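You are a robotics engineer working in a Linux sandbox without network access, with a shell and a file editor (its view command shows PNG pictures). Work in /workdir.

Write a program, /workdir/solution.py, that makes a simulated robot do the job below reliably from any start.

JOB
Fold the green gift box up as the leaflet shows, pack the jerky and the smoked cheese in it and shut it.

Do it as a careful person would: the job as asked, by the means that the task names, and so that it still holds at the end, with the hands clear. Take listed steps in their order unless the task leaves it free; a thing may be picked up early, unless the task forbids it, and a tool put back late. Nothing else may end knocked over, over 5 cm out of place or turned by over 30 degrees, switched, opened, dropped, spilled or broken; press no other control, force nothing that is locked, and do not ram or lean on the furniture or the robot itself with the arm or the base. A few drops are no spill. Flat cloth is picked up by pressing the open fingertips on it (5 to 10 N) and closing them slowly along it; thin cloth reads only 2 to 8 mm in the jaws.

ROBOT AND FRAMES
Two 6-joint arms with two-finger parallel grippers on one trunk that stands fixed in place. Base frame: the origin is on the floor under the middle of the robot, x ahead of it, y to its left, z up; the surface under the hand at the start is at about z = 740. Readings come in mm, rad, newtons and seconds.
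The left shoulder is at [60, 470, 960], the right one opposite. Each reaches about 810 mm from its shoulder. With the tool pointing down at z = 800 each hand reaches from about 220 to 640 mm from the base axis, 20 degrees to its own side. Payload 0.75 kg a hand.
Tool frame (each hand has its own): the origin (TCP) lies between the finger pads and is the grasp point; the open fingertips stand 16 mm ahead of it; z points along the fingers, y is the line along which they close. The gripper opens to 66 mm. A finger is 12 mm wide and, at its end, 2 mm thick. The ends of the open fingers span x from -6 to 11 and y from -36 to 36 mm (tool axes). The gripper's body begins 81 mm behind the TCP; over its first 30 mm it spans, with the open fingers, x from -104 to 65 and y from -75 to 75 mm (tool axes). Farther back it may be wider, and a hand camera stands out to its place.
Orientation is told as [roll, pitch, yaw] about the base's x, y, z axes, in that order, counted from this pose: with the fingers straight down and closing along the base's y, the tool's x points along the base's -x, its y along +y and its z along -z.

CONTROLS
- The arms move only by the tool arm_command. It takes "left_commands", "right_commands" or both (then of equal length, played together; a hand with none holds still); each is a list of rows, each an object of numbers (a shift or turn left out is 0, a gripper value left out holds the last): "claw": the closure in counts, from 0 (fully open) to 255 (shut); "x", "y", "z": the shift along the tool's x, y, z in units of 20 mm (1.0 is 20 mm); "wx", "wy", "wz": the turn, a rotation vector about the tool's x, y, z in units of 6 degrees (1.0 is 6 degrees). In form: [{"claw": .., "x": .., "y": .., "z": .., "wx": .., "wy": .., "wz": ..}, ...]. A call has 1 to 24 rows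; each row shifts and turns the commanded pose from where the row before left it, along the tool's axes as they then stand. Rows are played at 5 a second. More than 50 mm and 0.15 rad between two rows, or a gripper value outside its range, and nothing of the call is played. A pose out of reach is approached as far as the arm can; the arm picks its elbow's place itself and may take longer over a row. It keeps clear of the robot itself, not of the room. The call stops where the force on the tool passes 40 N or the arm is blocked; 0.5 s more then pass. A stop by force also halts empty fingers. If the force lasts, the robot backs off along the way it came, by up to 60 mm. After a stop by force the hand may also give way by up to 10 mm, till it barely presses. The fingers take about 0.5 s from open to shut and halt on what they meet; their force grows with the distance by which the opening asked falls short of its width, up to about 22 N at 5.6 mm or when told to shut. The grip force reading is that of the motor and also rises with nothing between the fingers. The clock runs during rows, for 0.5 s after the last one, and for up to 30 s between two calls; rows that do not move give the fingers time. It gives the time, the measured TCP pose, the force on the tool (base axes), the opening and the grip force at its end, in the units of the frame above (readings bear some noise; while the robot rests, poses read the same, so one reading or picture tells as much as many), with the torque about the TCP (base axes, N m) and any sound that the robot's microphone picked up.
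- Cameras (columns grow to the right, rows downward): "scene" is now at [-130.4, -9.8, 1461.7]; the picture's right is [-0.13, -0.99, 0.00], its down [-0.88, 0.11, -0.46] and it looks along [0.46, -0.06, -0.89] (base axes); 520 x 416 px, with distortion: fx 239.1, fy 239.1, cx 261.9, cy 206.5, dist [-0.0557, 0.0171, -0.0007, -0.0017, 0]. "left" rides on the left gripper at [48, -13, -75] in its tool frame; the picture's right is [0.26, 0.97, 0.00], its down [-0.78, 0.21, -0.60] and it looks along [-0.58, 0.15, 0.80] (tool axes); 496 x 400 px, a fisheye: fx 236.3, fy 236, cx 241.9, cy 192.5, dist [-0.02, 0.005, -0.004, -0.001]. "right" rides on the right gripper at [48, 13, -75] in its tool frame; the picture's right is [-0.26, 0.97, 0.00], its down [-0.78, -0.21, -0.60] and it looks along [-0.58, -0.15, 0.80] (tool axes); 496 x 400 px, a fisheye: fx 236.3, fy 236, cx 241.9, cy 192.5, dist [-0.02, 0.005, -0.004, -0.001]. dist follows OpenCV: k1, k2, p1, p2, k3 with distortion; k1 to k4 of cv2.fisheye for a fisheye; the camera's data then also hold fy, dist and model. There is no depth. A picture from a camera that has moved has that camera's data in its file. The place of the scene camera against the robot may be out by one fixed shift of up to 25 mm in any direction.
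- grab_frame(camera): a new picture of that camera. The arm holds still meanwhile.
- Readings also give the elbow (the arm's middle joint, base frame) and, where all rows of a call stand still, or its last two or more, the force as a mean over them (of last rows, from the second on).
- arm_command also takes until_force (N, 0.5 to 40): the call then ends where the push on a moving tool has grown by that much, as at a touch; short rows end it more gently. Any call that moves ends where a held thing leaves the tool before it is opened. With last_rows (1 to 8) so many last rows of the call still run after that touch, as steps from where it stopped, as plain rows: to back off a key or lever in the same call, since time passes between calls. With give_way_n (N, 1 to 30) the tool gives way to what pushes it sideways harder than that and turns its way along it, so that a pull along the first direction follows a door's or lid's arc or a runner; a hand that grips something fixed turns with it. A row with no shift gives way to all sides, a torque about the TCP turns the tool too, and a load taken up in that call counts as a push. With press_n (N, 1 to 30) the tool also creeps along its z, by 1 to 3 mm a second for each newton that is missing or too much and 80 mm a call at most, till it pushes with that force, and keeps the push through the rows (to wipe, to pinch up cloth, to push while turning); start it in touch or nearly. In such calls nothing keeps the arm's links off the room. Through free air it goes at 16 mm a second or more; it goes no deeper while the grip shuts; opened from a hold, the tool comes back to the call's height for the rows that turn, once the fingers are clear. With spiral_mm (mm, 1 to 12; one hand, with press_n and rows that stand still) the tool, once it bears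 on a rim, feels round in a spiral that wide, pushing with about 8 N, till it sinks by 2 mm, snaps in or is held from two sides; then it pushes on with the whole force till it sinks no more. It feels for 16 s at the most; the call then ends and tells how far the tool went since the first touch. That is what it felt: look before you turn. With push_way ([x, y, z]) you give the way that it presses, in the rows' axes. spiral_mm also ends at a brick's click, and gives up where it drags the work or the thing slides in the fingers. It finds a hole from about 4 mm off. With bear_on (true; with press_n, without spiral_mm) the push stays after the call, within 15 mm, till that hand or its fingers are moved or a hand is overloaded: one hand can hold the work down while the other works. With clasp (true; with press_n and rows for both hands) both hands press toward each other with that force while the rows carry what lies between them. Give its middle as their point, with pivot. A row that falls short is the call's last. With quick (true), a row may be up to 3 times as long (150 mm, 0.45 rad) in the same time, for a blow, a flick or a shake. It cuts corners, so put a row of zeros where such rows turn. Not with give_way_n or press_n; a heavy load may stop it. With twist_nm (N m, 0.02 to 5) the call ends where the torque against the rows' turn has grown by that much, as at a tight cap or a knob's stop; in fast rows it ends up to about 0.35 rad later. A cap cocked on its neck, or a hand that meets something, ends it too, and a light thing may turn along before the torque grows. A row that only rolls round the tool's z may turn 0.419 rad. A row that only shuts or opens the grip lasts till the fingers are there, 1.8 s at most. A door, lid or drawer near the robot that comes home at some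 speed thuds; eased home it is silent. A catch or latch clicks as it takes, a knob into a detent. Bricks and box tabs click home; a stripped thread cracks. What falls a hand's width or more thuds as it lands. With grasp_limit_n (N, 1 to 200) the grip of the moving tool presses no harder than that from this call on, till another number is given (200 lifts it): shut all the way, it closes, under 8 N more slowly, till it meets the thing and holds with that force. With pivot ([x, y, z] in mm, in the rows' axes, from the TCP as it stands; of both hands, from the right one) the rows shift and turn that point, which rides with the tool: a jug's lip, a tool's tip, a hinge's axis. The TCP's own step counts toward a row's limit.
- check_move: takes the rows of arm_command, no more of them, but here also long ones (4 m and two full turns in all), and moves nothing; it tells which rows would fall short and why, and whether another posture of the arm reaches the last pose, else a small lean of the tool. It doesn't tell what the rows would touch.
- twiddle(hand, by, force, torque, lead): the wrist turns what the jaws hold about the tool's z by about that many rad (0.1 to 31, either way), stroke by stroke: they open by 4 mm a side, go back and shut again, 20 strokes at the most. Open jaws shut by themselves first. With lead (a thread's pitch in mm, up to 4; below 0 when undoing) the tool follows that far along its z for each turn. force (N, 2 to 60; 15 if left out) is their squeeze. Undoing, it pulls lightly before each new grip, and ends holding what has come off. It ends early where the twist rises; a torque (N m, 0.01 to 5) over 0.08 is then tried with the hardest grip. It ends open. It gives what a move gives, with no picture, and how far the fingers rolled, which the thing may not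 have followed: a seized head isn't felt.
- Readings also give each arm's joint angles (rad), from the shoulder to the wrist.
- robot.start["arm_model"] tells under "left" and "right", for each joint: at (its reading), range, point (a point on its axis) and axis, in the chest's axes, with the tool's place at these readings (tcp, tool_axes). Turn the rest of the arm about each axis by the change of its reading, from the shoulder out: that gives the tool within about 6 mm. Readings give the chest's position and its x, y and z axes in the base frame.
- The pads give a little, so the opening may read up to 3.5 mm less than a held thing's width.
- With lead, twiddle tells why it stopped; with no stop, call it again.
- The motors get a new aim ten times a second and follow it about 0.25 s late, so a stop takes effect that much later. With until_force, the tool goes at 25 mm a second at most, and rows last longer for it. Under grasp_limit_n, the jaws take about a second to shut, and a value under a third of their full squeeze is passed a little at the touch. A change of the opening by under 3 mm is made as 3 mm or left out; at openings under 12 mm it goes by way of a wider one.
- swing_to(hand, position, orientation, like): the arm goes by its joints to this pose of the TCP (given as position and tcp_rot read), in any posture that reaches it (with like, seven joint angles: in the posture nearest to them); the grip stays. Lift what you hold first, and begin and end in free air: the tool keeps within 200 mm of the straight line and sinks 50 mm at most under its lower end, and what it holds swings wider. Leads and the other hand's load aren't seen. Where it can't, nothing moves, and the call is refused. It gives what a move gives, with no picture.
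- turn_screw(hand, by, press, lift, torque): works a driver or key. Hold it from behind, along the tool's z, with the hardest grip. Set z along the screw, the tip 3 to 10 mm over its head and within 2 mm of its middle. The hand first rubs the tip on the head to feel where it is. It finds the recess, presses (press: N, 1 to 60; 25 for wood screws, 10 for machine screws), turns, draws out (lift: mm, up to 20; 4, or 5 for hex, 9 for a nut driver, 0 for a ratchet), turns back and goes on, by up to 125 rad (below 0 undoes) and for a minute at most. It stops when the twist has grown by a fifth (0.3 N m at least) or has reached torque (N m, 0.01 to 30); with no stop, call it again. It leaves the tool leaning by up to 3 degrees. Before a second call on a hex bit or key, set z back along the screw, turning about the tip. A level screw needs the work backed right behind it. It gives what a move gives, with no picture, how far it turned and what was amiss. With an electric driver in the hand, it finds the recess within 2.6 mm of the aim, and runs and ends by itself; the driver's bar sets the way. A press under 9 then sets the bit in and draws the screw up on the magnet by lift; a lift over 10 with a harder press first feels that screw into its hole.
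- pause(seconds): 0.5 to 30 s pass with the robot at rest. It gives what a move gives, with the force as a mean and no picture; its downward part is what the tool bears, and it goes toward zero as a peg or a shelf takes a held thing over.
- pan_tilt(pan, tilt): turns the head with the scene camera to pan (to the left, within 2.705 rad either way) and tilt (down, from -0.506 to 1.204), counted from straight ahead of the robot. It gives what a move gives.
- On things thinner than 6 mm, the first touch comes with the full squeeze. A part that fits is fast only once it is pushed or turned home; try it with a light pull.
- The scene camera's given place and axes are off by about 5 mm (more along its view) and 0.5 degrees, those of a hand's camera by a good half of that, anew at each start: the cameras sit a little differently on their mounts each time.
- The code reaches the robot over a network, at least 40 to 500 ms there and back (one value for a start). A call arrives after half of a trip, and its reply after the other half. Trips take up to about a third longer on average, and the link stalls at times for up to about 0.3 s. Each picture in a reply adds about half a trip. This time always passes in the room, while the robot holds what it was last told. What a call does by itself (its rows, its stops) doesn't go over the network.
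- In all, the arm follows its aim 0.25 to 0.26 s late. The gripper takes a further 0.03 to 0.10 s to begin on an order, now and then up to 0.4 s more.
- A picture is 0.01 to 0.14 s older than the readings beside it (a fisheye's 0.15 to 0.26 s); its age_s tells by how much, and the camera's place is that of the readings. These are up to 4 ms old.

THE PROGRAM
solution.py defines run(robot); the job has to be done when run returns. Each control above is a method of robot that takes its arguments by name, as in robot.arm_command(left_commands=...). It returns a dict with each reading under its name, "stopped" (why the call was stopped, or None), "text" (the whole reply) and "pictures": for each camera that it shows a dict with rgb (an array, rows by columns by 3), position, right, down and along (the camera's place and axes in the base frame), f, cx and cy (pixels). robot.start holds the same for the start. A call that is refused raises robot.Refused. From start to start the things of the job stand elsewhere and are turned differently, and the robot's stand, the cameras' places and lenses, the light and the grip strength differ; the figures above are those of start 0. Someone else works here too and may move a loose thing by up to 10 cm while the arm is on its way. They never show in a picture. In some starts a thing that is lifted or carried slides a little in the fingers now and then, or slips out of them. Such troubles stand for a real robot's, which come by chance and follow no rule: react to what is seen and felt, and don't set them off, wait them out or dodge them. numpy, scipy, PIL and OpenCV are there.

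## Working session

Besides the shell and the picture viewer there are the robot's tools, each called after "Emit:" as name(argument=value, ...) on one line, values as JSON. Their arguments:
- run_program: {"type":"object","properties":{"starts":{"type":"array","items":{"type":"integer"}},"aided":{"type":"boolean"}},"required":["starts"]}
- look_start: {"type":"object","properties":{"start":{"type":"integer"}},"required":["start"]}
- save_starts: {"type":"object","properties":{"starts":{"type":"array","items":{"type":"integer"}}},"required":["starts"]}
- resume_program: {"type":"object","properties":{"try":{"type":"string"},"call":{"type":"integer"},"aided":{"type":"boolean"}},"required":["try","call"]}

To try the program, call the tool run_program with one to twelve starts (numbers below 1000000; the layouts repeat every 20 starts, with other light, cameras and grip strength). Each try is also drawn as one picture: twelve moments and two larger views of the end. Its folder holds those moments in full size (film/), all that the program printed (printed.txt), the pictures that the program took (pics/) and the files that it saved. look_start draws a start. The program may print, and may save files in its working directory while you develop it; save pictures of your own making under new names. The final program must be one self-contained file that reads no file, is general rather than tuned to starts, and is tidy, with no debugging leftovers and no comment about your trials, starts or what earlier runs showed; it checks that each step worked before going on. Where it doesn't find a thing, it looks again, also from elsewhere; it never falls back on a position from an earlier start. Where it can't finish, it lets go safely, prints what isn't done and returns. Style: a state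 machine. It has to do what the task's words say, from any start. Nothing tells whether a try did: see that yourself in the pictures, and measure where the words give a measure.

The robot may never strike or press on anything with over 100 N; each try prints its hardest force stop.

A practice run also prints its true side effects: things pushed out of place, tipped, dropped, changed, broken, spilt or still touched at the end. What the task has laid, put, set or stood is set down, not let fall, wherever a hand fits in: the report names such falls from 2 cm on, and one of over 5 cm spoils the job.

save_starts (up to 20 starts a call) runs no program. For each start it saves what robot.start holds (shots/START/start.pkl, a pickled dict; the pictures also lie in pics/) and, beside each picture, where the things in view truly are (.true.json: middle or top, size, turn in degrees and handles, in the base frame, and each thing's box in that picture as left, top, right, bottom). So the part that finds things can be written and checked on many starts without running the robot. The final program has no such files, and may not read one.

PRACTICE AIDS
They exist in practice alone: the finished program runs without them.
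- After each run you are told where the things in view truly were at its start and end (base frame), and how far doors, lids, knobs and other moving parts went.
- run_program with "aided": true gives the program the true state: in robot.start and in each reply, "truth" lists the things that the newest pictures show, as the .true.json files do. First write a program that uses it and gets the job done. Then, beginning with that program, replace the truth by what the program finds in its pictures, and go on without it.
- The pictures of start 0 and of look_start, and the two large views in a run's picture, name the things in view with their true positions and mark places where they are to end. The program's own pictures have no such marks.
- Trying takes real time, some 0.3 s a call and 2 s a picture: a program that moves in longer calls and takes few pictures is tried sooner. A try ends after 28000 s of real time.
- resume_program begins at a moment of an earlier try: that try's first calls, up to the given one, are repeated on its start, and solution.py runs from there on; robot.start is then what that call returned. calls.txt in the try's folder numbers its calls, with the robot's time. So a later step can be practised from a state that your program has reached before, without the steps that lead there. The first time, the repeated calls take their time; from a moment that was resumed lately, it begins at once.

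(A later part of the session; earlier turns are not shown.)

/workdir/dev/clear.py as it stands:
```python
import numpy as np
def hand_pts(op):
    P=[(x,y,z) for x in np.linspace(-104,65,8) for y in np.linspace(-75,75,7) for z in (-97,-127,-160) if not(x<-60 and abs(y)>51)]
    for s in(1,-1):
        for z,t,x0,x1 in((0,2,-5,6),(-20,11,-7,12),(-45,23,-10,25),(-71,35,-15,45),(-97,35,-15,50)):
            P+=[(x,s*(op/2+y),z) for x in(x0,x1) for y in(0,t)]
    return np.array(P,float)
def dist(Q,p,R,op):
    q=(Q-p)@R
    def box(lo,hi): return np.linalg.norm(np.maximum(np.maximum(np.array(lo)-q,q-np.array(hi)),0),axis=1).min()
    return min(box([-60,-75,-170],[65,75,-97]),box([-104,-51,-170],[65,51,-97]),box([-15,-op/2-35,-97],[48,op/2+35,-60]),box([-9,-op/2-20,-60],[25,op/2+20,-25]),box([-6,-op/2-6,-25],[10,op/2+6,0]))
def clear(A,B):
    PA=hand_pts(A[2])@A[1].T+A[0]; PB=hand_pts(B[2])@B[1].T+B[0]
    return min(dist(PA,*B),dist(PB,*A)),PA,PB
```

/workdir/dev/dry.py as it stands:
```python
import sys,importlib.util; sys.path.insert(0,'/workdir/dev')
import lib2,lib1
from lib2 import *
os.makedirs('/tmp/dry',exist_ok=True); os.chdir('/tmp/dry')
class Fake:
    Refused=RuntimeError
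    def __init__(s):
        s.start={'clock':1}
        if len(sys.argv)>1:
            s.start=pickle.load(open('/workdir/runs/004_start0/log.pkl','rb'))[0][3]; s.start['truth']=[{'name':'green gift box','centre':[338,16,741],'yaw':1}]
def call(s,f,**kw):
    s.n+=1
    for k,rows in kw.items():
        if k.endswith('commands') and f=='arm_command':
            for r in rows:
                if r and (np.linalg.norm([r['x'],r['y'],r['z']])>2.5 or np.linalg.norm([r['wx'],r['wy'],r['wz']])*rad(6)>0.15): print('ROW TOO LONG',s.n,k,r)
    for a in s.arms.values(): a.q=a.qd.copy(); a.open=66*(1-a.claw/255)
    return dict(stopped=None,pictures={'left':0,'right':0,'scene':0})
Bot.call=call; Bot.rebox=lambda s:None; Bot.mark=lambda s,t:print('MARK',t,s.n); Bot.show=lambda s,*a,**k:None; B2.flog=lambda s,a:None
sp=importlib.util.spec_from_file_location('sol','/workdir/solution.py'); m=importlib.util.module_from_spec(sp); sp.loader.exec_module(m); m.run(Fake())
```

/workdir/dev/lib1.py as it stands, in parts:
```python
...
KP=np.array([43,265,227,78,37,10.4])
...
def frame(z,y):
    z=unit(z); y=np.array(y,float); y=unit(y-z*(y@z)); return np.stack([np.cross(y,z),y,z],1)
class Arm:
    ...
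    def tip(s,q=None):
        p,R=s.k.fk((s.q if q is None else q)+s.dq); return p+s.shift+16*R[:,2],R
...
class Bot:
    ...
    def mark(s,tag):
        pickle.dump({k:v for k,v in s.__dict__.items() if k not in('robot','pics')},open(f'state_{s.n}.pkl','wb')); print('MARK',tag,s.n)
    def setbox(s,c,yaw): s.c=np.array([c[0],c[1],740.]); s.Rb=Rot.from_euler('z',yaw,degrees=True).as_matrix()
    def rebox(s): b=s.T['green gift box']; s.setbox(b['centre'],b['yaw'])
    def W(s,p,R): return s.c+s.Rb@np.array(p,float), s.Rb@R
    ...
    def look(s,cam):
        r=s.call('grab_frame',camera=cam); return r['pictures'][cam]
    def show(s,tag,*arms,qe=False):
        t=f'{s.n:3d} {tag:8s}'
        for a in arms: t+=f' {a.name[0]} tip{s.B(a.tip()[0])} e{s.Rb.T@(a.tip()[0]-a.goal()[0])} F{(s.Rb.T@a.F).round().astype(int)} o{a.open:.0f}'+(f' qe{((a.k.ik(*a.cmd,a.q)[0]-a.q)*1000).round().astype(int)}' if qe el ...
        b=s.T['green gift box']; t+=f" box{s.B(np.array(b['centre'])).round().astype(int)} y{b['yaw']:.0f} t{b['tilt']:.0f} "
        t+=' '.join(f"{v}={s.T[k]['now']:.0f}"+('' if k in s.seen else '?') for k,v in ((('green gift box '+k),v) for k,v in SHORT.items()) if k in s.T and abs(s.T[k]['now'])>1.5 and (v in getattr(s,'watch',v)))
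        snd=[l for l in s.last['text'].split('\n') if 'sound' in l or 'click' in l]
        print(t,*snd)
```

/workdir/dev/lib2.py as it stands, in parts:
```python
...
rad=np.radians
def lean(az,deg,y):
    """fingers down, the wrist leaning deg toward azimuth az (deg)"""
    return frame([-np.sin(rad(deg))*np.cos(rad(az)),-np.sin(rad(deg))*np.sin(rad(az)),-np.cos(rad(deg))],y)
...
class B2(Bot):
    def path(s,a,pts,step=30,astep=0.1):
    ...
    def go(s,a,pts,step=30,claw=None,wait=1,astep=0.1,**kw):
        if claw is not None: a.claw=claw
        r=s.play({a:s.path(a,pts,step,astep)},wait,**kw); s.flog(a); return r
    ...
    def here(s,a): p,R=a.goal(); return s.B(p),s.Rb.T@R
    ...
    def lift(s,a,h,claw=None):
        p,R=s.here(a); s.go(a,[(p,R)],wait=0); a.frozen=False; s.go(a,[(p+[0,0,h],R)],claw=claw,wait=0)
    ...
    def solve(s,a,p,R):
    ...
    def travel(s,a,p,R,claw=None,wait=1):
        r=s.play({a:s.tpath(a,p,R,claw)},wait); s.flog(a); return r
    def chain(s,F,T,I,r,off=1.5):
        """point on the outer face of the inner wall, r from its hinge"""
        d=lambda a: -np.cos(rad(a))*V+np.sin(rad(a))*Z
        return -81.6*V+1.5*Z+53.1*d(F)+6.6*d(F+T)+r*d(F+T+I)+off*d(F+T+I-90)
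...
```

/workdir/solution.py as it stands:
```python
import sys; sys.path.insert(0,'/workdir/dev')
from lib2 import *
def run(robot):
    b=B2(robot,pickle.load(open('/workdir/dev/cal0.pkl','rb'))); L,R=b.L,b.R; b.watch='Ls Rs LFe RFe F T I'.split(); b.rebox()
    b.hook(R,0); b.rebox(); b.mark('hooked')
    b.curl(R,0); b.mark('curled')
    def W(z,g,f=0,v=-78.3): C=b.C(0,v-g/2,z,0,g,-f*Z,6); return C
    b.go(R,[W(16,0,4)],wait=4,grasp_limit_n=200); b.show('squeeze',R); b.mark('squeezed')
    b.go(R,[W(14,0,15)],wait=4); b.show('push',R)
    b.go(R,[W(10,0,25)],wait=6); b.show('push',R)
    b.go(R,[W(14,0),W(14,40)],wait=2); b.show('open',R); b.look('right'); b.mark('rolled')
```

```bash
cd /workdir
cat >> dev/lib2.py <<'E'
    def hook(s,a,u,r=22,top=98):
        d=lambda x: -np.cos(rad(x))*V+np.sin(rad(x))*Z
        def C(p,ln,g,f=0*Z): O=lean(-90,ln,V); return (u*U+p+g/2*O[:,1],O,f,255*(1-g/66))
        Q=lambda v,z: v*V+z*Z
        def G(F,D,f=0*Z): return (u*U+s.chain(F,0,D-F,r,0),lean(-90,90-D,V),f)
        s.travel(a,*C(Q(-205,50),44,26)[:2],255*(1-26/66)); s.go(a,[C(Q(-205,14),44,26),C(Q(-202,1),44,26)],step=10); s.show('pre',a)
        s.go(a,[C(Q(-168,1),44,26,V)]+[C(s.chain(F,3,11,r),44,26,2*d(F+100)) for F in(8,20,30)],step=9); s.show('ramp',a)
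        s.go(a,[C(s.chain(30,3,11,r),44,g) for g in(14,3,0)],wait=3,grasp_limit_n=200); s.show('pinch',a)
        s.go(a,[G(15,44),G(0,44),G(0,44,-10*Z)],step=10); s.show('down',a)
        s.go(a,[G(0,D,-10*Z) for D in np.linspace(44,top,8)[1:]],astep=.142); s.call('pause',seconds=2); s.show('turn',a); r+=5
        s.go(a,[G(F,96,3*d(F+90)) for F in(0,14,28,42,56,70)],step=12); s.call('pause',seconds=2); s.show('hoist',a)
        s.go(a,[G(52,92),G(34,88)],step=16,wait=0)
        p,O,_=G(34,88); s.go(a,[(p,O,None,170),(p,O,None,150),(p-40*O[:,2],O,None,150)]); s.show('open',a)
    def curl(s,a,u,r=36):
        Ci=lambda v,z,ln,g,f=0*Z: s.Ci(u,[0,v,z],ln,g,f)
        def K(F,T,I,ln,f,r=r,pt=0):
            A=s.chain(F,T,I,r); y=lean(-90,ln,V)[:,1]; n=-np.sin(rad(F))*V-np.cos(rad(F))*Z; g=(1.5-(A+81.6*V-1.5*Z)@n)/(-y@n)
            return s.Ci(u,A,ln,min(g,66),f,pt)
        s.go(a,[Ci(-160,108,20,30),Ci(-160,80,50,46),Ci(-150,68,55,46)],step=20); s.show('pre',a)
        s.go(a,[Ci(-132,70,55,46),Ci(-105,77,55,46,V)],step=8); s.show('touch',a)
        s.go(a,[K(65,4,74,54,1.5*V-Z),K(76,5,76,46,1.5*V-2*Z),K(85,8,80,35,V-4*Z)],step=7); s.show('land',a)
        for F,T,I,ln,pt in [(88,24,88,26,1),(89,40,92,18,3),(90,55,95,10,5),(90,68,98,4,6)]:
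            s.go(a,[K(F,T,I,ln,V-5*Z,r+4,pt)],step=6); s.show('over',a)
E
python3 dev/dry.py
```

```text
MARK hooked 159
MARK curled 166
MARK squeezed 167
MARK rolled 171
```

Emit:
resume_program(try="037_start0", call=148, aided=true)

```text
start 0: the program ran to its end; ended at 369 s after 23 calls; force stops 0; side effects: jerky box is still touched; jerky box inner is still touched; picture: runs/043_start0/film.png
truly, at the start (base frame, mm): green gift box middle [338.0, 16.0, 741.0], turned 1.0 degrees; jerky middle [381.0, -315.0, 750.0], turned 174.0 degrees; green gift box inside top [338.0, 17.0, 743.0], turned 1.0 degrees; smoked cheese middle [466.0, -228.0, 751.0], turned 161.0 degrees; green gift box left side middle [224.0, 14.0, 741.0], turned to -0.0 degrees (shut 90.0, open 0.0); green gift box back wall middle [336.0, 124.0, 741.0], turned to -0.0 degrees (shut 90.0, open 0.0); green gift box left back ear middle [223.0, 122.0, 741.0], turned to 0.0 degrees (shut 90.0, open 0.0); green gift box front wall middle [339.0, -93.0, 741.0], turned to -0.0 degrees (shut 90.0, open 0.0); green gift box left front ear middle [226.0, -93.0, 741.0], turned to -0.0 degrees (shut 90.0, open 0.0); condenser middle [408.0, -513.0, 748.0], turned -90.0 degrees; green gift box wall top middle [340.0, -122.0, 741.0], turned to -0.0 degrees (shut 90.0, open 0.0); breaker points middle [333.0, -513.0, 748.0], turned -90.0 degrees; green gift box right side middle [451.0, 17.0, 741.0], turned to -0.0 degrees (shut 90.0, open 0.0); green gift box inner wall middle [340.0, -152.0, 741.0], turned to -0.0 degrees (shut 90.0, open 0.0); green gift box right back ear middle [449.0, 125.0, 741.0], turned to 0.0 degrees (shut 90.0, open 0.0); green gift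 box right front ear middle [452.0, -90.0, 741.0], turned to -0.0 degrees (shut 90.0, open 0.0)
truly, at the end (base frame, mm): green gift box middle [340.0, 116.0, 741.0], turned 0.0 degrees; jerky middle [381.0, -315.0, 750.0], turned 174.0 degrees; green gift box inside top [340.0, 118.0, 743.0], turned 0.0 degrees; smoked cheese middle [466.0, -228.0, 751.0], turned 161.0 degrees; green gift box inner wall middle [340.0, 52.0, 777.0], turned to 103.4 degrees (shut 90.0, open 0.0); green gift box front wall middle [340.0, 34.0, 768.0], turned to 87.9 degrees (shut 90.0, open 0.0); green gift box wall top middle [340.0, 35.0, 797.0], turned to 46.4 degrees (shut 90.0, open 0.0); green gift box left front ear middle [282.0, 38.0, 769.0], turned to 89.4 degrees (shut 90.0, open 0.0); green gift box right front ear middle [398.0, 38.0, 769.0], turned to 89.4 degrees (shut 90.0, open 0.0); green gift box right back ear middle [398.0, 197.0, 769.0], turned to 84.9 degrees (shut 90.0, open 0.0); green gift box right side middle [428.0, 116.0, 768.0], turned to 87.9 degrees (shut 90.0, open 0.0); green gift box back wall middle [340.0, 225.0, 742.0], turned to 0.0 degrees (shut 90.0, open 0.0); green gift box left back ear middle [282.0, 197.0, 769.0], turned to 85.9 degrees (shut 90.0, open 0.0); green gift box left side middle [253.0, 117.0, 768.0], turned to 87.8 degrees (shut 90.0, open 0.0); green gift box lid middle [340.0, 328.0, 742.0], turned to -0.0 degrees (shut 90.0, open 0.0); green gift box right lid wing middle [443.0, 331.0, 742.0], turned to 0.0 degrees (shut 90.0, open 0.0)
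truly, parts that move: green gift box left side turns from 90 (shut) to 0 (open) degrees: -0 at the start, -0 to 87.8 on the way, 87.8 at the end; green gift box back wall turns from 90 (shut) to 0 (open) degrees: -0 at the start, -0 to -0 on the way, 0 at the end; green gift box left back ear turns from 90 (shut) to 0 (open) degrees: 0 at the start, 0 to 85.9 on the way, 85.9 at the end; green gift box front wall turns from 90 (shut) to 0 (open) degrees: -0 at the start, -0.1 to 90.5 on the way, 87.9 at the end; green gift box left front ear turns from 90 (shut) to 0 (open) degrees: -0 at the start, -0 to 90.6 on the way, 89.4 at the end; green gift box wall top turns from 90 (shut) to 0 (open) degrees: -0 at the start, -1.1 to 60.7 on the way, 46.4 at the end; green gift box right side turns from 90 (shut) to 0 (open) degrees: -0 at the start, -0 to 88.5 on the way, 87.9 at the end; green gift box inner wall turns from 90 (shut) to 0 (open) degrees: -0 at the start, -0 to 124 on the way, 103.4 at the end
150 pre      r tip[  -1.  -193.9   11.1] e[-1.  -1.2  1. ] F[-5 -7  8] o26 box[1 0 1] y0 t0 Ls=86 Rs=88 LFe=84 RFe=84 I=14
151 ramp     r tip[  -1.2 -141.2   53.6] e[-1.2 -0.6 -1.2] F[ 1 -1 -6] o26 box[1 0 1] y0 t0 Ls=86 Rs=88 LFe=84 RFe=84 F=21 T=6 I=27
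152 pinch    r tip[  -0.9 -152.    43.3] e[-0.9 -2.  -2.6] F[0 1 1] o2 box[1 0 1] y0 t0 Ls=86 Rs=88 LFe=84 RFe=84 F=21 T=4 I=22
153 down     r tip[  -0.3 -159.5   17.3] e[-0.3 -2.4  0.5] F[-5 -7 17] o3 box[1 0 1] y0 t0 Ls=86 Rs=88 LFe=84 RFe=84 I=36
155 turn     r tip[   1.  -135.7   28.3] e[1.  2.5 5. ] F[-5 -9 17] o2 box[1 0 1] y0 t0 Ls=86 Rs=88 LFe=84 RFe=84 I=96
157 hoist    r tip[  0.7 -99.   83.5] e[ 0.7  0.2 -1. ] F[ -7 -21   0] o2 box[1 0 1] y0 t0 Ls=85 Rs=87 LFe=86 RFe=87 F=68 I=31
159 open     r tip[   0.3 -134.    99.9] e[ 0.3 -0.5 -1.9] F[ 0  1 -4] o27 box[1 0 1] y0 t0 Ls=85 Rs=87 LFe=84 RFe=84 F=33 I=53
MARK hooked 159
160 pre      r tip[   2.7 -164.7   48.5] e[ 2.7 -1.5 -0.7] F[-4 -5  4] o46 box[1 0 1] y0 t0 Ls=85 Rs=87 LFe=84 RFe=84 F=33 I=53
161 touch    r tip[  -0.7 -117.9   57.6] e[-0.7  0.3 -0.6] F[-6 -8  4] o46 box[1 0 1] y0 t0 Ls=85 Rs=87 LFe=84 RFe=85 F=51 T=3 I=62
162 land     r tip[ -1.  -70.4  51. ] e[-1.  -1.9 -3.2] F[ -4 -10   5] o43 box[1 0 1] y0 t0 Ls=84 Rs=86 LFe=89 RFe=89 F=86 T=7 I=86
163 over     r tip[ -2.7 -65.4  33.9] e[-2.7 -1.9 -4.5] F[ -6 -11   5] o46 box[1 0 1] y0 t0 Ls=84 Rs=86 LFe=91 RFe=90 F=90 T=10 I=109
164 over     r tip[ -3.4 -64.1  28.3] e[-3.4  1.2 -0.4] F[ -5 -10   7] o38 box[1 0 1] y0 t0 Ls=84 Rs=86 LFe=90 RFe=90 F=90 T=12 I=120
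165 over     r tip[ -3.  -65.8  26. ] e[-3.   3.2  4. ] F[ 0 -1 10] o30 box[1 0 1] y0 t0 Ls=85 Rs=86 LFe=90 RFe=90 F=90 T=22 I=121
166 over     r tip[ -3.1 -70.5  22.8] e[-3.1  3.2  4.8] F[ -5 -13  12] o21 box[1 0 1] y0 t0 Ls=87 Rs=87 LFe=90 RFe=90 F=90 T=35 I=124
MARK curled 166
167 squeeze  r tip[ -3.1 -75.2  19.4] e[-3.1  3.1  3.4] F[-4 -8  9] o11 box[1 0 1] y0 t0 Ls=87 Rs=87 LFe=90 RFe=90 F=90 T=52 I=123
MARK squeezed 167
168 push     r tip[ -2.9 -76.2  18.2] e[-2.9  2.1  4.2] F[ 1  4 21] o8 box[1 0 1] y0 t0 Ls=88 Rs=88 LFe=90 RFe=90 F=90 T=59 I=120
169 push     r tip[ -2.9 -76.   17.3] e[-2.9  2.3  7.3] F[-1 -1 32] o8 box[1 0 1] y0 t0 Ls=88 Rs=88 LFe=90 RFe=90 F=90 T=61 I=119
170 open     r tip[ -0.7 -72.4  23. ] e[-0.7  5.9  9. ] F[-5 -9 -1] o41 box[1 0 1] y0 t0 Ls=88 Rs=88 LFe=89 RFe=89 F=88 T=46 I=103
MARK rolled 171
```

```bash
cd /workdir
cat > /tmp/s1.py <<'E'
import sys; sys.path.insert(0,'/workdir/dev')
from lib2 import *
from clear import *
st=pickle.load(open('/workdir/runs/043_start0/state_167.pkl','rb')); b=B2.__new__(B2); b.__dict__.update(st); L,R=b.L,b.R
def plate(p,Rm,op):
    P=hand_pts(op)@Rm.T+p; return np.linalg.norm(np.maximum(P[:,[0,2]]-[165,820],0),axis=1).min()
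res=[]
for xc,yc in((345,115),(345,90),(360,90),(360,70),(345,70)):
  b.setbox((xc,yc),0)
  for uR in(40,55,70):
   for pt in(6,0,-6):
    p,O,_,_=b.C(uR,-83,16,0,9,0*Z,pt); pR,OR=b.W(p,O); q,e=b.solve(R,pR,OR)
    J=R.k.fk(q,True)[3]; d=np.linalg.norm((J[4]-J[0])[:2])
    if e>0.5: continue
    for uL in(-72,-60):
     for th in(0,8,16,24):
      for sg in(1,-1):
        pL,OL=b.W([uL,-76,58],lean(180,th,sg*U)); qL,e=b.solve(L,pL,OL)
        c=clear((pL,OL,0),(pR,OR,9))[0]
        _,Rm,J,P=L.k.fk(qL,True); Jt=(J[:3]+np.cross(J[3:].T,16*Rm[:,2]).T)/1000
        pc,Oc=L.tip(qL+Jt.T@(-30*Z)/KP)
        c2=clear((pc,Oc,0),(pR,OR,9))[0]
        res.append((min(c,c2,plate(pc,Oc,0)-25),xc,yc,uR,pt,uL,th,sg,c,c2,plate(pc,Oc,0),d,q[2],*(pc-pL)))
res.sort(reverse=True)
for yc in(115,90,70):
  for r in [r for r in res if r[2]==yc][:6]: print(np.array(r))
p,O,_,_=b.C(0,-83,16,0,9,0*Z,6); print(O)
E
python3 /tmp/s1.py
```

```text
[  0.  345.  115.   55.    6.  -60.    8.    1.    0.    0.   36.9 595.6   0.6 -12.1  22.  -35.2]
[  0.  345.  115.   55.    6.  -60.    8.   -1.    0.    0.   36.4 595.6   0.6 -12.1  22.  -35.2]
[  0.  345.  115.   55.    6.  -60.    0.    1.    0.    0.   54.5 595.6   0.6 -11.   19.8 -34.7]
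[  0.  345.  115.   55.    6.  -60.    0.   -1.    0.    0.   54.  595.6   0.6 -11.   19.8 -34.7]
[  0.  345.  115.   55.    6.  -72.    8.    1.    0.    0.   30.9 595.6   0.6 -11.5  22.  -34.5]
[  0.  345.  115.   55.    6.  -72.    8.   -1.    0.    0.   30.3 595.6   0.6 -11.5  22.  -34.5]
[  4.6 360.   90.   55.    0.  -60.   16.    1.    4.6  10.9  29.8 595.7   0.6 -13.   23.6 -39.9]
[  4.6 360.   90.   55.    0.  -60.   16.   -1.    4.6  10.8  29.6 595.7   0.6 -13.   23.6 -39.9]
[  4.2 345.   90.   70.    0.  -60.    8.    1.    4.2  10.8  34.6 595.7   0.6 -12.   22.5 -38.3]
[  4.2 345.   90.   70.    0.  -60.    8.   -1.    4.2  10.8  34.1 595.7   0.6 -12.   22.5 -38.3]
[  3.1 345.   90.   70.    0.  -72.    8.    1.   16.2  22.5  28.1 595.7   0.6 -11.4  22.6 -37.5]
[  2.9 360.   90.   70.    6.  -60.   16.    1.    2.9  14.1  29.8 591.4   0.6 -13.   23.6 -39.9]
[ 16.2 345.   70.   70.   -6.  -72.    0.    1.   16.2  18.2  42.9 593.6   0.6 -10.1  20.9 -39.6]
[ 16.2 345.   70.   70.   -6.  -72.    0.   -1.   16.2  18.1  42.3 593.6   0.6 -10.1  20.9 -39.6]
[ 10.  360.   70.   70.    0.  -72.    8.    1.   16.2  22.8  35.  588.9   0.7 -12.1  22.9 -41.1]
[ 10.  360.   70.   55.   -6.  -72.    8.    1.   16.4  18.5  35.  593.6   0.6 -12.1  22.9 -41.1]
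[  9.6 360.   70.   70.    0.  -72.    8.   -1.   16.2  22.8  34.6 588.9   0.7 -12.1  22.9 -41.1]
[  9.6 360.   70.   55.   -6.  -72.    8.   -1.   16.4  18.5  34.6 593.6   0.6 -12.1  22.9 -41.1]
[[-1.   0.   0.1]
 [ 0.   1.   0. ]
 [-0.1  0.  -1. ]]
```

```bash
cd /workdir; cat > /tmp/s1.py <<'E'
import sys; sys.path.insert(0,'/workdir/dev')
from lib2 import *
from clear import *
st=pickle.load(open('/workdir/runs/043_start0/state_167.pkl','rb')); b=B2.__new__(B2); b.__dict__.update(st); L,R=b.L,b.R
def plate(p,Rm,op):
    P=hand_pts(op)@Rm.T+p; return np.linalg.norm(np.maximum(P[:,[0,2]]-[165,820],0),axis=1).min()
res=[]
for xc,yc in((345,115),):
  b.setbox((xc,yc),0)
  for uR in(-30,-45,-58):
   for pt in(6,0,-6):
    pR,OR=b.W([uR,-78,18],lean(180,pt,-V)); q,e=b.solve(R,pR,OR)
    if e>0.5: print('R no',uR,pt); continue
    for uL in(72,60,45):
     for th in(0,8,16,24,32):
      for sg in(1,-1):
        pL,OL=b.W([uL,-76,58],lean(0,th,sg*U)); qL,e=b.solve(L,pL,OL)
        if e>.5: continue
        c=clear((pL,OL,0),(pR,OR,9))[0]
        _,Rm,J,P=L.k.fk(qL,True); Jt=(J[:3]+np.cross(J[3:].T,16*Rm[:,2]).T)/1000
        d=np.linalg.norm((P[4]-P[0])[:2])
        pc,Oc=L.tip(qL+Jt.T@(-30*Z)/KP)
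        c2=clear((pc,Oc,0),(pR,OR,9))[0]
        res.append((min(c,c2,plate(pR,OR,9)-25,610-d),uR,pt,uL,th,sg,c,c2,plate(pR,OR,9),d,qL[5],q[5],*(pc-pL)))
res.sort(reverse=True)
for r in res[:14]: print(np.array(r))
for ln in(0,20,40,55): print(ln,b.solve(R,*b.W([-45,-78-ln,18+ln],lean(-90,ln,-V))))
E
python3 /tmp/s1.py
```

```text
[  8.1 -58.    0.   72.   16.   -1.   19.6  16.6  39.4 601.9   2.4  -2.   -6.7  10.5 -45.8]
[  8.1 -58.    0.   72.   16.    1.   19.6  16.6  39.4 601.9  -0.8  -2.   -6.7  10.5 -45.8]
[  6.9 -45.    6.   72.   16.    1.   22.3  14.9  31.9 601.9  -0.8  -2.   -6.7  10.5 -45.8]
[  6.9 -45.    6.   72.   16.   -1.   22.3  14.9  31.9 601.9   2.4  -2.   -6.7  10.5 -45.8]
[  4.2 -58.    0.   60.   16.   -1.    7.6   4.2  39.4 593.9   2.4  -2.   -7.   11.3 -44.7]
[  4.2 -58.    0.   60.   16.    1.    7.6   4.2  39.4 593.9  -0.8  -2.   -7.   11.3 -44.7]
[  3.6 -45.    0.   72.   16.   -1.    6.6   3.6  46.8 601.9   2.4  -2.   -6.7  10.5 -45.8]
[  3.6 -45.    0.   72.   16.    1.    6.6   3.6  46.8 601.9  -0.8  -2.   -6.7  10.5 -45.8]
[  3.1 -58.   -6.   72.   16.    1.    3.1   4.3  53.7 601.9  -0.8  -2.1  -6.7  10.5 -45.8]
[  3.1 -58.   -6.   72.   16.   -1.    3.1   4.4  53.7 601.9   2.4  -2.1  -6.7  10.5 -45.8]
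[  2.5 -45.    6.   60.   16.    1.   10.4   2.5  31.9 593.9  -0.8  -2.   -7.   11.3 -44.7]
[  2.5 -45.    6.   60.   16.   -1.   10.4   2.5  31.9 593.9   2.4  -2.   -7.   11.3 -44.7]
[  0.1 -58.    6.   72.   16.    1.   35.3  27.9  25.1 601.9  -0.8  -1.9  -6.7  10.5 -45.8]
[  0.1 -58.    6.   72.   16.   -1.   35.3  27.8  25.1 601.9   2.4  -1.9  -6.7  10.5 -45.8]
0 (array([ 1.1,  1. ,  1. , -0. ,  1.2, -2. ]), np.float64(5.710503836992627e-05))
20 (array([ 1.1,  0.7,  1.5,  0.3,  0.6, -2.3]), np.float64(3.0327475777462944e-06))
40 (array([1. , 0.5, 1.9, 1.2, 0.4, 2.9]), np.float64(5.7009266263422344e-05))
55 (array([ 0.9,  0.5,  2. , -1.2, -0.6, -1. ]), np.float64(2.0824111707846467e-05))
```

```bash
cd /workdir
cat >> dev/lib2.py <<'E'
    def curl(s,a,u,r=36):
        Ci=lambda v,z,ln,g,f=0*Z: s.Ci(u,[0,v,z],ln,g,f)
        def K(F,T,I,ln,f,r=r,pt=0):
            A=s.chain(F,T,I,r); y=lean(-90,ln,V)[:,1]; n=-np.sin(rad(F))*V-np.cos(rad(F))*Z; g=(1.5-(A+81.6*V-1.5*Z)@n)/(-y@n)
            return s.Ci(u,A,ln,min(g,66),f,pt)
        s.go(a,[Ci(-160,108,20,30),Ci(-160,80,50,46),Ci(-150,68,55,46)],step=20)
        s.go(a,[Ci(-132,70,55,46),Ci(-105,77,55,46,V),K(65,4,74,54,1.5*V-Z),K(76,5,76,46,1.5*V-2*Z),K(85,8,80,35,V-3*Z)],step=8); s.show('land',a)
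        s.go(a,[K(F,T,I,ln,V-5*Z,r+2,pt) for F,T,I,ln,pt in [(88,10,102,26,2),(89,12,120,18,5),(90,26,124,10,8),(90,44,122,4,9)]],step=6); s.show('over',a)
E
cat > solution.py <<'E'
import sys; sys.path.insert(0,'/workdir/dev')
from lib2 import *
def run(robot):
    b=B2(robot,pickle.load(open('/workdir/dev/cal0.pkl','rb'))); L,R=b.L,b.R; b.watch='Ls Rs LFe RFe F T I'.split(); b.rebox()
    b.curl(R,64); b.mark('curled')
    def W(z,g,f=0,pt=9,v=-78.3): C=b.C(64,v-g/2,z,0,g,-f*Z,pt); return C
    b.go(R,[W(20,0,3)],wait=3,grasp_limit_n=200); b.show('squeeze',R)
    b.lift(L,20); b.go(L,[(b.here(L)[0]+[-40,60,70],b.here(L)[1])],wait=0)
    b.setbox(b.c+[0,-70,0],0); b.go(R,[W(20,0,2)],step=15); b.show('carried',R); b.rebox()
    b.go(R,[W(20,14,1,9),W(22,14,1,-8)],wait=1); b.go(R,[W(22,0,0,-8)],wait=4,grasp_limit_n=8); b.show('clamp',R); b.rebox()
    O=lean(180,2,-U); b.travel(L,[-80,20,100],O); b.go(L,[([-78,-75,80],O),([-72,-75.5,70],O)]); b.show('above',L,R); b.mark('above')
    b.go(L,[([-72,-75.5,60],O)],step=4); b.show('touch',L,R); L.frozen=True
    for f,z in((8,59),(14,58),(20,57),(25,56),(30,56)):
        b.go(L,[([-72,-75.5,z],O,-f*Z)],wait=3); b.show('press',L,R)
    b.mark('pressed')
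    b.go(R,[W(22,24,0,-8)],wait=3); b.show('loose',L,R)
    b.lift(L,30); b.show('off',L,R); b.look('left'); b.mark('open')
E
echo "043_start0 159" > dev/resume.txt; python3 dev/dry.py
```

```text
MARK curled 162
MARK above 171
MARK pressed 177
MARK open 181
```

Emit:
resume_program(try="043_start0", call=159, aided=true)

```text
start 0: the program ran to its end; ended at 387 s after 22 calls; force stops 0; side effects: none; picture: runs/044_start0/film.png
truly, at the start (base frame, mm): green gift box middle [338.0, 16.0, 741.0], turned 1.0 degrees; jerky middle [381.0, -315.0, 750.0], turned 174.0 degrees; green gift box inside top [338.0, 17.0, 743.0], turned 1.0 degrees; smoked cheese middle [466.0, -228.0, 751.0], turned 161.0 degrees; green gift box left side middle [224.0, 14.0, 741.0], turned to -0.0 degrees (shut 90.0, open 0.0); green gift box back wall middle [336.0, 124.0, 741.0], turned to -0.0 degrees (shut 90.0, open 0.0); green gift box left back ear middle [223.0, 122.0, 741.0], turned to 0.0 degrees (shut 90.0, open 0.0); green gift box front wall middle [339.0, -93.0, 741.0], turned to -0.0 degrees (shut 90.0, open 0.0); green gift box left front ear middle [226.0, -93.0, 741.0], turned to -0.0 degrees (shut 90.0, open 0.0); condenser middle [408.0, -513.0, 748.0], turned -90.0 degrees; green gift box wall top middle [340.0, -122.0, 741.0], turned to -0.0 degrees (shut 90.0, open 0.0); breaker points middle [333.0, -513.0, 748.0], turned -90.0 degrees; green gift box right side middle [451.0, 17.0, 741.0], turned to -0.0 degrees (shut 90.0, open 0.0); green gift box inner wall middle [340.0, -152.0, 741.0], turned to -0.0 degrees (shut 90.0, open 0.0); green gift box right back ear middle [449.0, 125.0, 741.0], turned to 0.0 degrees (shut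 90.0, open 0.0); green gift box right front ear middle [452.0, -90.0, 741.0], turned to -0.0 degrees (shut 90.0, open 0.0)
truly, at the end (base frame, mm): green gift box middle [345.0, 44.0, 742.0], turned 0.0 degrees; jerky middle [381.0, -315.0, 750.0], turned 174.0 degrees; green gift box inside top [345.0, 46.0, 743.0], turned 0.0 degrees; smoked cheese middle [466.0, -228.0, 751.0], turned 161.0 degrees; green gift box front wall middle [345.0, -38.0, 768.0], turned to 89.5 degrees (shut 90.0, open 0.0); green gift box inner wall middle [345.0, -31.0, 769.0], turned to 91.3 degrees (shut 90.0, open 0.0); green gift box wall top middle [345.0, -34.0, 795.0], turned to 87.9 degrees (shut 90.0, open 0.0); green gift box right side middle [432.0, 44.0, 768.0], turned to 89.2 degrees (shut 90.0, open 0.0); green gift box left side middle [258.0, 44.0, 768.0], turned to 89.2 degrees (shut 90.0, open 0.0); green gift box right back ear middle [403.0, 125.0, 768.0], turned to 84.8 degrees (shut 90.0, open 0.0); green gift box left back ear middle [288.0, 125.0, 768.0], turned to 85.7 degrees (shut 90.0, open 0.0); gift box leaflet middle [598.0, 36.0, 873.0], turned -91.0 degrees; green gift box back wall middle [345.0, 152.0, 742.0], turned to -0.0 degrees (shut 90.0, open 0.0); green gift box right lid wing middle [448.0, 258.0, 742.0], turned to 0.0 degrees (shut 90.0, open 0.0); green gift box lid middle [346.0, 255.0, 741.0], turned to 0.0 degrees (shut 90.0, open 0.0); green gift box left lid wing middle [243.0, 259.0, 742.0], turned to 0.0 degrees (shut 90.0, open 0.0)
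truly, parts that move: green gift box left side turns from 90 (shut) to 0 (open) degrees: -0 at the start, -0 to 89.2 on the way, 89.2 at the end; green gift box back wall turns from 90 (shut) to 0 (open) degrees: -0 at the start, -1 to -0 on the way, -0 at the end; green gift box left back ear turns from 90 (shut) to 0 (open) degrees: 0 at the start, 0 to 85.9 on the way, 85.7 at the end; green gift box front wall turns from 90 (shut) to 0 (open) degrees: -0 at the start, -0.1 to 90.6 on the way, 89.5 at the end; green gift box left front ear turns from 90 (shut) to 0 (open) degrees: -0 at the start, -0 to 90 on the way, 89.6 at the end; green gift box wall top turns from 90 (shut) to 0 (open) degrees: -0 at the start, -1.1 to 88.9 on the way, 87.9 at the end; green gift box right side turns from 90 (shut) to 0 (open) degrees: -0 at the start, -0 to 89.2 on the way, 89.2 at the end; green gift box inner wall turns from 90 (shut) to 0 (open) degrees: -0 at the start, -0 to 124.1 on the way, 91.3 at the end
161 land     r tip[ 63.  -69.6  51.6] e[-1.  -1.1 -2.6] F[ -8 -11   5] o43 box[1 0 1] y0 t0 Ls=84 Rs=86 LFe=89 RFe=89 F=86 T=7 I=84
162 over     r tip[ 62.1 -69.5  31.5] e[-1.9  5.3  9.3] F[ -9 -14  13] o22 box[1 0 1] y0 t0 Ls=86 Rs=86 LFe=90 RFe=90 F=90 T=30 I=120
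MARK curled 162
163 squeeze  r tip[ 61.8 -72.9  28.8] e[-2.2  5.4  8.8] F[ -8 -12  11] o15 box[1 0 1] y0 t0 Ls=87 Rs=87 LFe=90 RFe=90 F=90 T=40 I=124
167 carried  r tip[ 63.9 -74.2  25.8] e[-0.1  4.1  5.8] F[ 7 13  2] o8 box[3 1 2] y0 t1 Ls=88 Rs=88 LFe=90 RFe=90 F=90 T=60 I=120
169 clamp    r tip[ 64.5 -79.5  19.8] e[ 0.5 -1.2 -2.2] F[-4 -5  2] o10 box[ 2 -4  2] y0 t0 Ls=88 Rs=88 LFe=90 RFe=90 F=90 T=56 I=121
171 above    l tip[-71.6 -76.5  68.3] e[ 0.4 -1.  -1.7] F[-5 13  2] o0 r tip[ 63.4 -74.8  19.7] e[ 1.4 -0.5 -2.3] F[1 1 2] o8 box[1 1 2] y0 t0 Ls=88 Rs=88 LFe=90 RFe=90 F=90 T=60 I=120
MARK above 171
172 touch    l tip[-71.5 -76.6  59.9] e[ 0.5 -1.1 -0.1] F[-2  4  6] o0 r tip[ 63.5 -74.8  19.7] e[ 1.5 -0.5 -2.3] F[2 1 2] o8 box[1 1 2] y0 t0 Ls=88 Rs=88 LFe=90 RFe=90 F=90 T=60 I=120
173 press    l tip[-71.4 -77.1  59.8] e[ 0.6 -1.6  0.8] F[ 0 -1 16] o0 r tip[ 63.6 -75.   19.6] e[ 1.6 -0.7 -2.4] F[1 1 2] o8 box[1 1 2] y0 t1 Ls=88 Rs=88 LFe=90 RFe=90 F=90 T=61 I=119
174 press    l tip[-71.5 -77.1  59.8] e[ 0.5 -1.6  1.8] F[ 0 -1 22] o0 r tip[ 63.6 -75.8  19.5] e[ 1.6 -1.5 -2.5] F[-6 -6  1] o8 box[1 0 2] y0 t0 Ls=88 Rs=88 LFe=90 RFe=90 F=90 T=61 I=118
175 press    l tip[-71.5 -77.2  59.5] e[ 0.5 -1.7  2.5] F[-2  5 27] o0 r tip[ 63.6 -76.2  19.4] e[ 1.6 -1.9 -2.6] F[-11 -13   0] o8 box[1 0 2] y0 t0 Ls=88 Rs=88 LFe=90 RFe=90 F=90 T=62 I=117
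176 press    l tip[-71.5 -76.6  59. ] e[ 0.5 -1.1  3. ] F[-2  5 30] o0 r tip[ 63.6 -76.3  19.4] e[ 1.6 -2.  -2.6] F[-10 -11   1] o9 box[1 0 2] y0 t0 Ls=88 Rs=88 LFe=90 RFe=90 F=90 T=70 I=111
177 press    l tip[-71.5 -76.6  57.8] e[ 0.5 -1.1  1.8] F[ 1 -3 37] o0 r tip[ 63.7 -76.6  19.3] e[ 1.7 -2.3 -2.7] F[ -9 -10   1] o9 box[1 0 2] y0 t0 Ls=89 Rs=89 LFe=90 RFe=90 F=90 T=81 I=99 heard: click, click
MARK pressed 177
178 loose    l tip[-71.4 -76.2  56.9] e[ 0.6 -0.7  0.9] F[ 1 -2 35] o0 r tip[ 63.3 -78.4  19.8] e[-0.7 -0.1 -2.2] F[13 16 -4] o24 box[1 0 2] y0 t0 Ls=89 Rs=89 LFe=90 RFe=90 F=90 T=89 I=92
180 off      l tip[-71.2 -76.4  81.3] e[ 0.8 -0.9 -4.7] F[ 0  0 -4] o0 r tip[ 63.5 -78.7  20.2] e[-0.5 -0.4 -1.8] F[12 14 -4] o24 box[1 0 2] y0 t0 Ls=89 Rs=89 LFe=90 RFe=90 F=90 T=88 I=91
MARK open 181
```

```bash
cd /workdir
cat > /tmp/s2.py <<'E'
import sys; sys.path.insert(0,'/workdir/dev')
from lib2 import *
st=pickle.load(open('/workdir/runs/044_start0/state_181.pkl','rb')); b=B2.__new__(B2); b.__dict__.update(st); L,R=b.L,b.R
np.set_printoptions(precision=2)
print(L.k.rng.T)
b.setbox((345,45),0)
for beta in(45,60,75):
  e=np.cos(rad(beta))*V+np.sin(rad(beta))*Z; n=-np.sin(rad(beta))*V+np.cos(rad(beta))*Z
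  for su in(-1,1):
   for sg in(1,-1):
    out=[];q=None
    for th in(0,45,90,135):
      w=np.cos(rad(th))*su*U+np.sin(rad(th))*n
      p=81.7*V+1.5*Z+(252-81.7)*e+su*81.6*U+34*w; O=frame(-e,np.cross(-e,sg*w))
      P,Ow=b.W(p,O)
      if q is None: q,er=b.solve(L,P,Ow)
      else: q,er=L.k.ik(P-16*Ow[:,2]-L.shift,Ow,q+L.dq,200); q=q-L.dq
      out.append(f'{q[1:].round(1)} {er:.0f}')
    print(beta,su,sg,*out)
print('flap')
for beta in(10,20,30,45):
  e=np.cos(rad(beta))*V+np.sin(rad(beta))*Z
  for sg in(1,-1):
    out=[];q=None
    for th in(10,40,70,105):
      w=np.cos(rad(th+beta))*V+np.sin(rad(th+beta))*Z
      p=81.7*V+1.5*Z+206*e+18*w; O=lean(90,90-th-beta,sg*V); P,Ow=b.W(p,O)
      if q is None: q,er=b.solve(L,P,Ow)
      else: q,er=L.k.ik(P-16*Ow[:,2]-L.shift,Ow,q+L.dq,200); q=q-L.dq
      out.append(f'{q[1:].round(1)} {er:.0f}')
    print(beta,sg,*out)
E
python3 /tmp/s2.py
```

```text
[[-3.05 -1.82  0.03 -3.05 -1.83 -3.05]
 [ 3.05  1.22  3.11  3.05  2.2   3.05]]
45 -1 1 [-0.1  2.7  1.3  0.8 -0.7] 0 [-0.1  2.6  1.2  0.7  0.2] 0 [-0.1  2.5  1.2  0.8  1. ] 0 [-0.   2.5  1.2  0.8  1.8] 0
45 -1 -1 [-0.1  2.7  1.3  0.7  2.4] 0 [-0.1  2.6  1.2  0.7  3. ] 55 [-0.1  2.6  1.4  0.7  3. ] 181 [0.  2.6 1.8 0.6 3. ] 270
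45 1 1 [0.4 1.8 0.9 1.  2.7] 0 [0.4 1.8 0.9 1.  1.9] 0 [0.3 1.9 1.  1.  1.1] 0 [0.3 2.  1.  0.9 0.3] 0
45 1 -1 [ 0.4  1.8  0.9  1.  -0.5] 0 [ 0.4  1.8  0.9  1.  -1.2] 0 [ 0.3  1.9  1.   1.  -2. ] 0 [ 0.3  2.   1.   0.9 -2.8] 0
60 -1 1 [-0.2  2.5  0.6  0.6  0.2] 0 [-0.2  2.4  0.6  0.7  1.1] 0 [-0.1  2.3  0.6  0.7  1.8] 0 [-0.   2.2  0.6  0.7  2.5] 0
60 -1 -1 [-0.2  2.5  0.6  0.6 -3. ] 0 [-0.2  2.4  0.6  0.7 -2.1] 0 [-0.1  2.3  0.6  0.7 -1.3] 0 [-0.   2.2  0.6  0.7 -0.6] 0
60 1 1 [ 0.4  1.7  0.6  1.  -3.1] 10 [ 0.4  1.7  0.5  1.  -3.1] 144 [ 0.3  1.8  0.4  0.9 -3.1] 273 [ 0.2  1.9 -2.6 -0.9 -2.3] 0
60 1 -1 [0.4 1.7 0.6 1.  0. ] 0 [ 0.4  1.7  0.5  1.  -0.7] 0 [ 0.3  1.7  0.5  0.9 -1.5] 0 [ 0.2  1.9  0.6  0.9 -2.3] 0
75 -1 1 [-0.1  2.2  0.2  0.9  0.8] 0 [-0.   2.1  0.1  0.9  1.6] 0 [0.1 2.  0.2 0.9 2.4] 0 [0.1 1.9 0.2 0.9 3. ] 9
75 -1 -1 [-0.1  2.2  0.2  0.9 -2.3] 0 [-0.   2.1  0.1  0.9 -1.5] 0 [ 0.1  2.   0.2  0.9 -0.8] 0 [ 0.1  1.9  0.2  0.9 -0.1] 0
75 1 1 [ 0.5  1.4  0.2  1.2 -2.7] 0 [ 0.5  1.4  0.2  1.2 -3.1] 70 [ 0.4  1.5  0.1  1.1 -3.1] 210 [ 0.3  1.7  0.   0.9 -3.1] 346
75 1 -1 [0.5 1.4 0.2 1.2 0.4] 0 [ 0.5  1.4  0.2  1.2 -0.3] 0 [ 0.4  1.4  0.2  1.1 -1. ] 0 [ 0.3  1.6  0.2  1.1 -1.8] 0
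flap
10 1 [ 0.7  2.2  1.2  1.3 -1.4] 0 [ 0.3  2.3  1.   0.8 -0.9] 0 [0.2 2.3 0.2 0.6 0.1] 0 [ 0.4  2.  -0.4  1.1  0.9] 0
10 -1 [0.7 2.2 1.2 1.3 1.7] 0 [0.3 2.3 1.  0.8 2.2] 0 [0.2 2.3 0.2 0.6 3. ] 38 [ 0.4  2.  -0.4  1.1  3. ] 195
20 1 [ 0.4  2.3  1.2  1.2 -1.2] 0 [ 0.1  2.3  0.7  0.8 -0.5] 0 [ 0.2  2.2 -0.   0.8  0.5] 0 [ 0.4  1.9 -0.5  1.3  1. ] 0
20 -1 [0.4 2.3 1.2 1.2 2. ] 0 [0.1 2.3 0.7 0.8 2.6] 0 [ 0.1  2.2 -0.   0.8  3. ] 107 [ 0.4  1.9 -0.5  1.3  3. ] 210
30 1 [ 0.2  2.3  1.1  1.  -0.9] 0 [ 0.   2.2  0.4  0.8 -0.1] 0 [ 0.2  2.  -0.2  1.1  0.7] 0 [ 0.5  1.7 -0.5  1.6  1. ] 0
30 -1 [0.2 2.3 1.1 1.  2.3] 0 [0.  2.2 0.4 0.8 3. ] 13 [ 0.2  2.  -0.2  1.1  3. ] 151 [ 0.5  1.7 -0.5  1.6  3. ] 218
45 1 [-0.   2.2  0.7  0.9 -0.3] 0 [0.  2.  0.  1.1 0.5] 0 [ 0.3  1.7 -0.3  1.5  0.9] 0 [ 0.7  1.4 -0.6  1.9  1. ] 0
45 -1 [-0.   2.2  0.7  0.9  2.9] 0 [0.  2.  0.1 1.1 3. ] 115 [ 0.3  1.7 -0.3  1.4  3. ] 191 [ 0.7  1.4 -0.6  2.   3. ] 215
```

```bash
cd /workdir; ls runs/044_start0/pics runs/043_start0/pics; python3 -c "
from PIL import Image
import glob
a=[Image.open(f) for f in (glob.glob('runs/044_start0/pics/*left.png')[-1],glob.glob('runs/043_start0/pics/*right.png')[-1])]
m=Image.new('RGB',(992,400)); m.paste(a[0],(0,0)); m.paste(a[1],(496,0)); m=m.resize((1488,600),Image.LANCZOS); m.save('v.png')"
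```

```text
runs/043_start0/pics:
211_right.json
211_right.png

runs/044_start0/pics:
223_left.json
223_left.png
```

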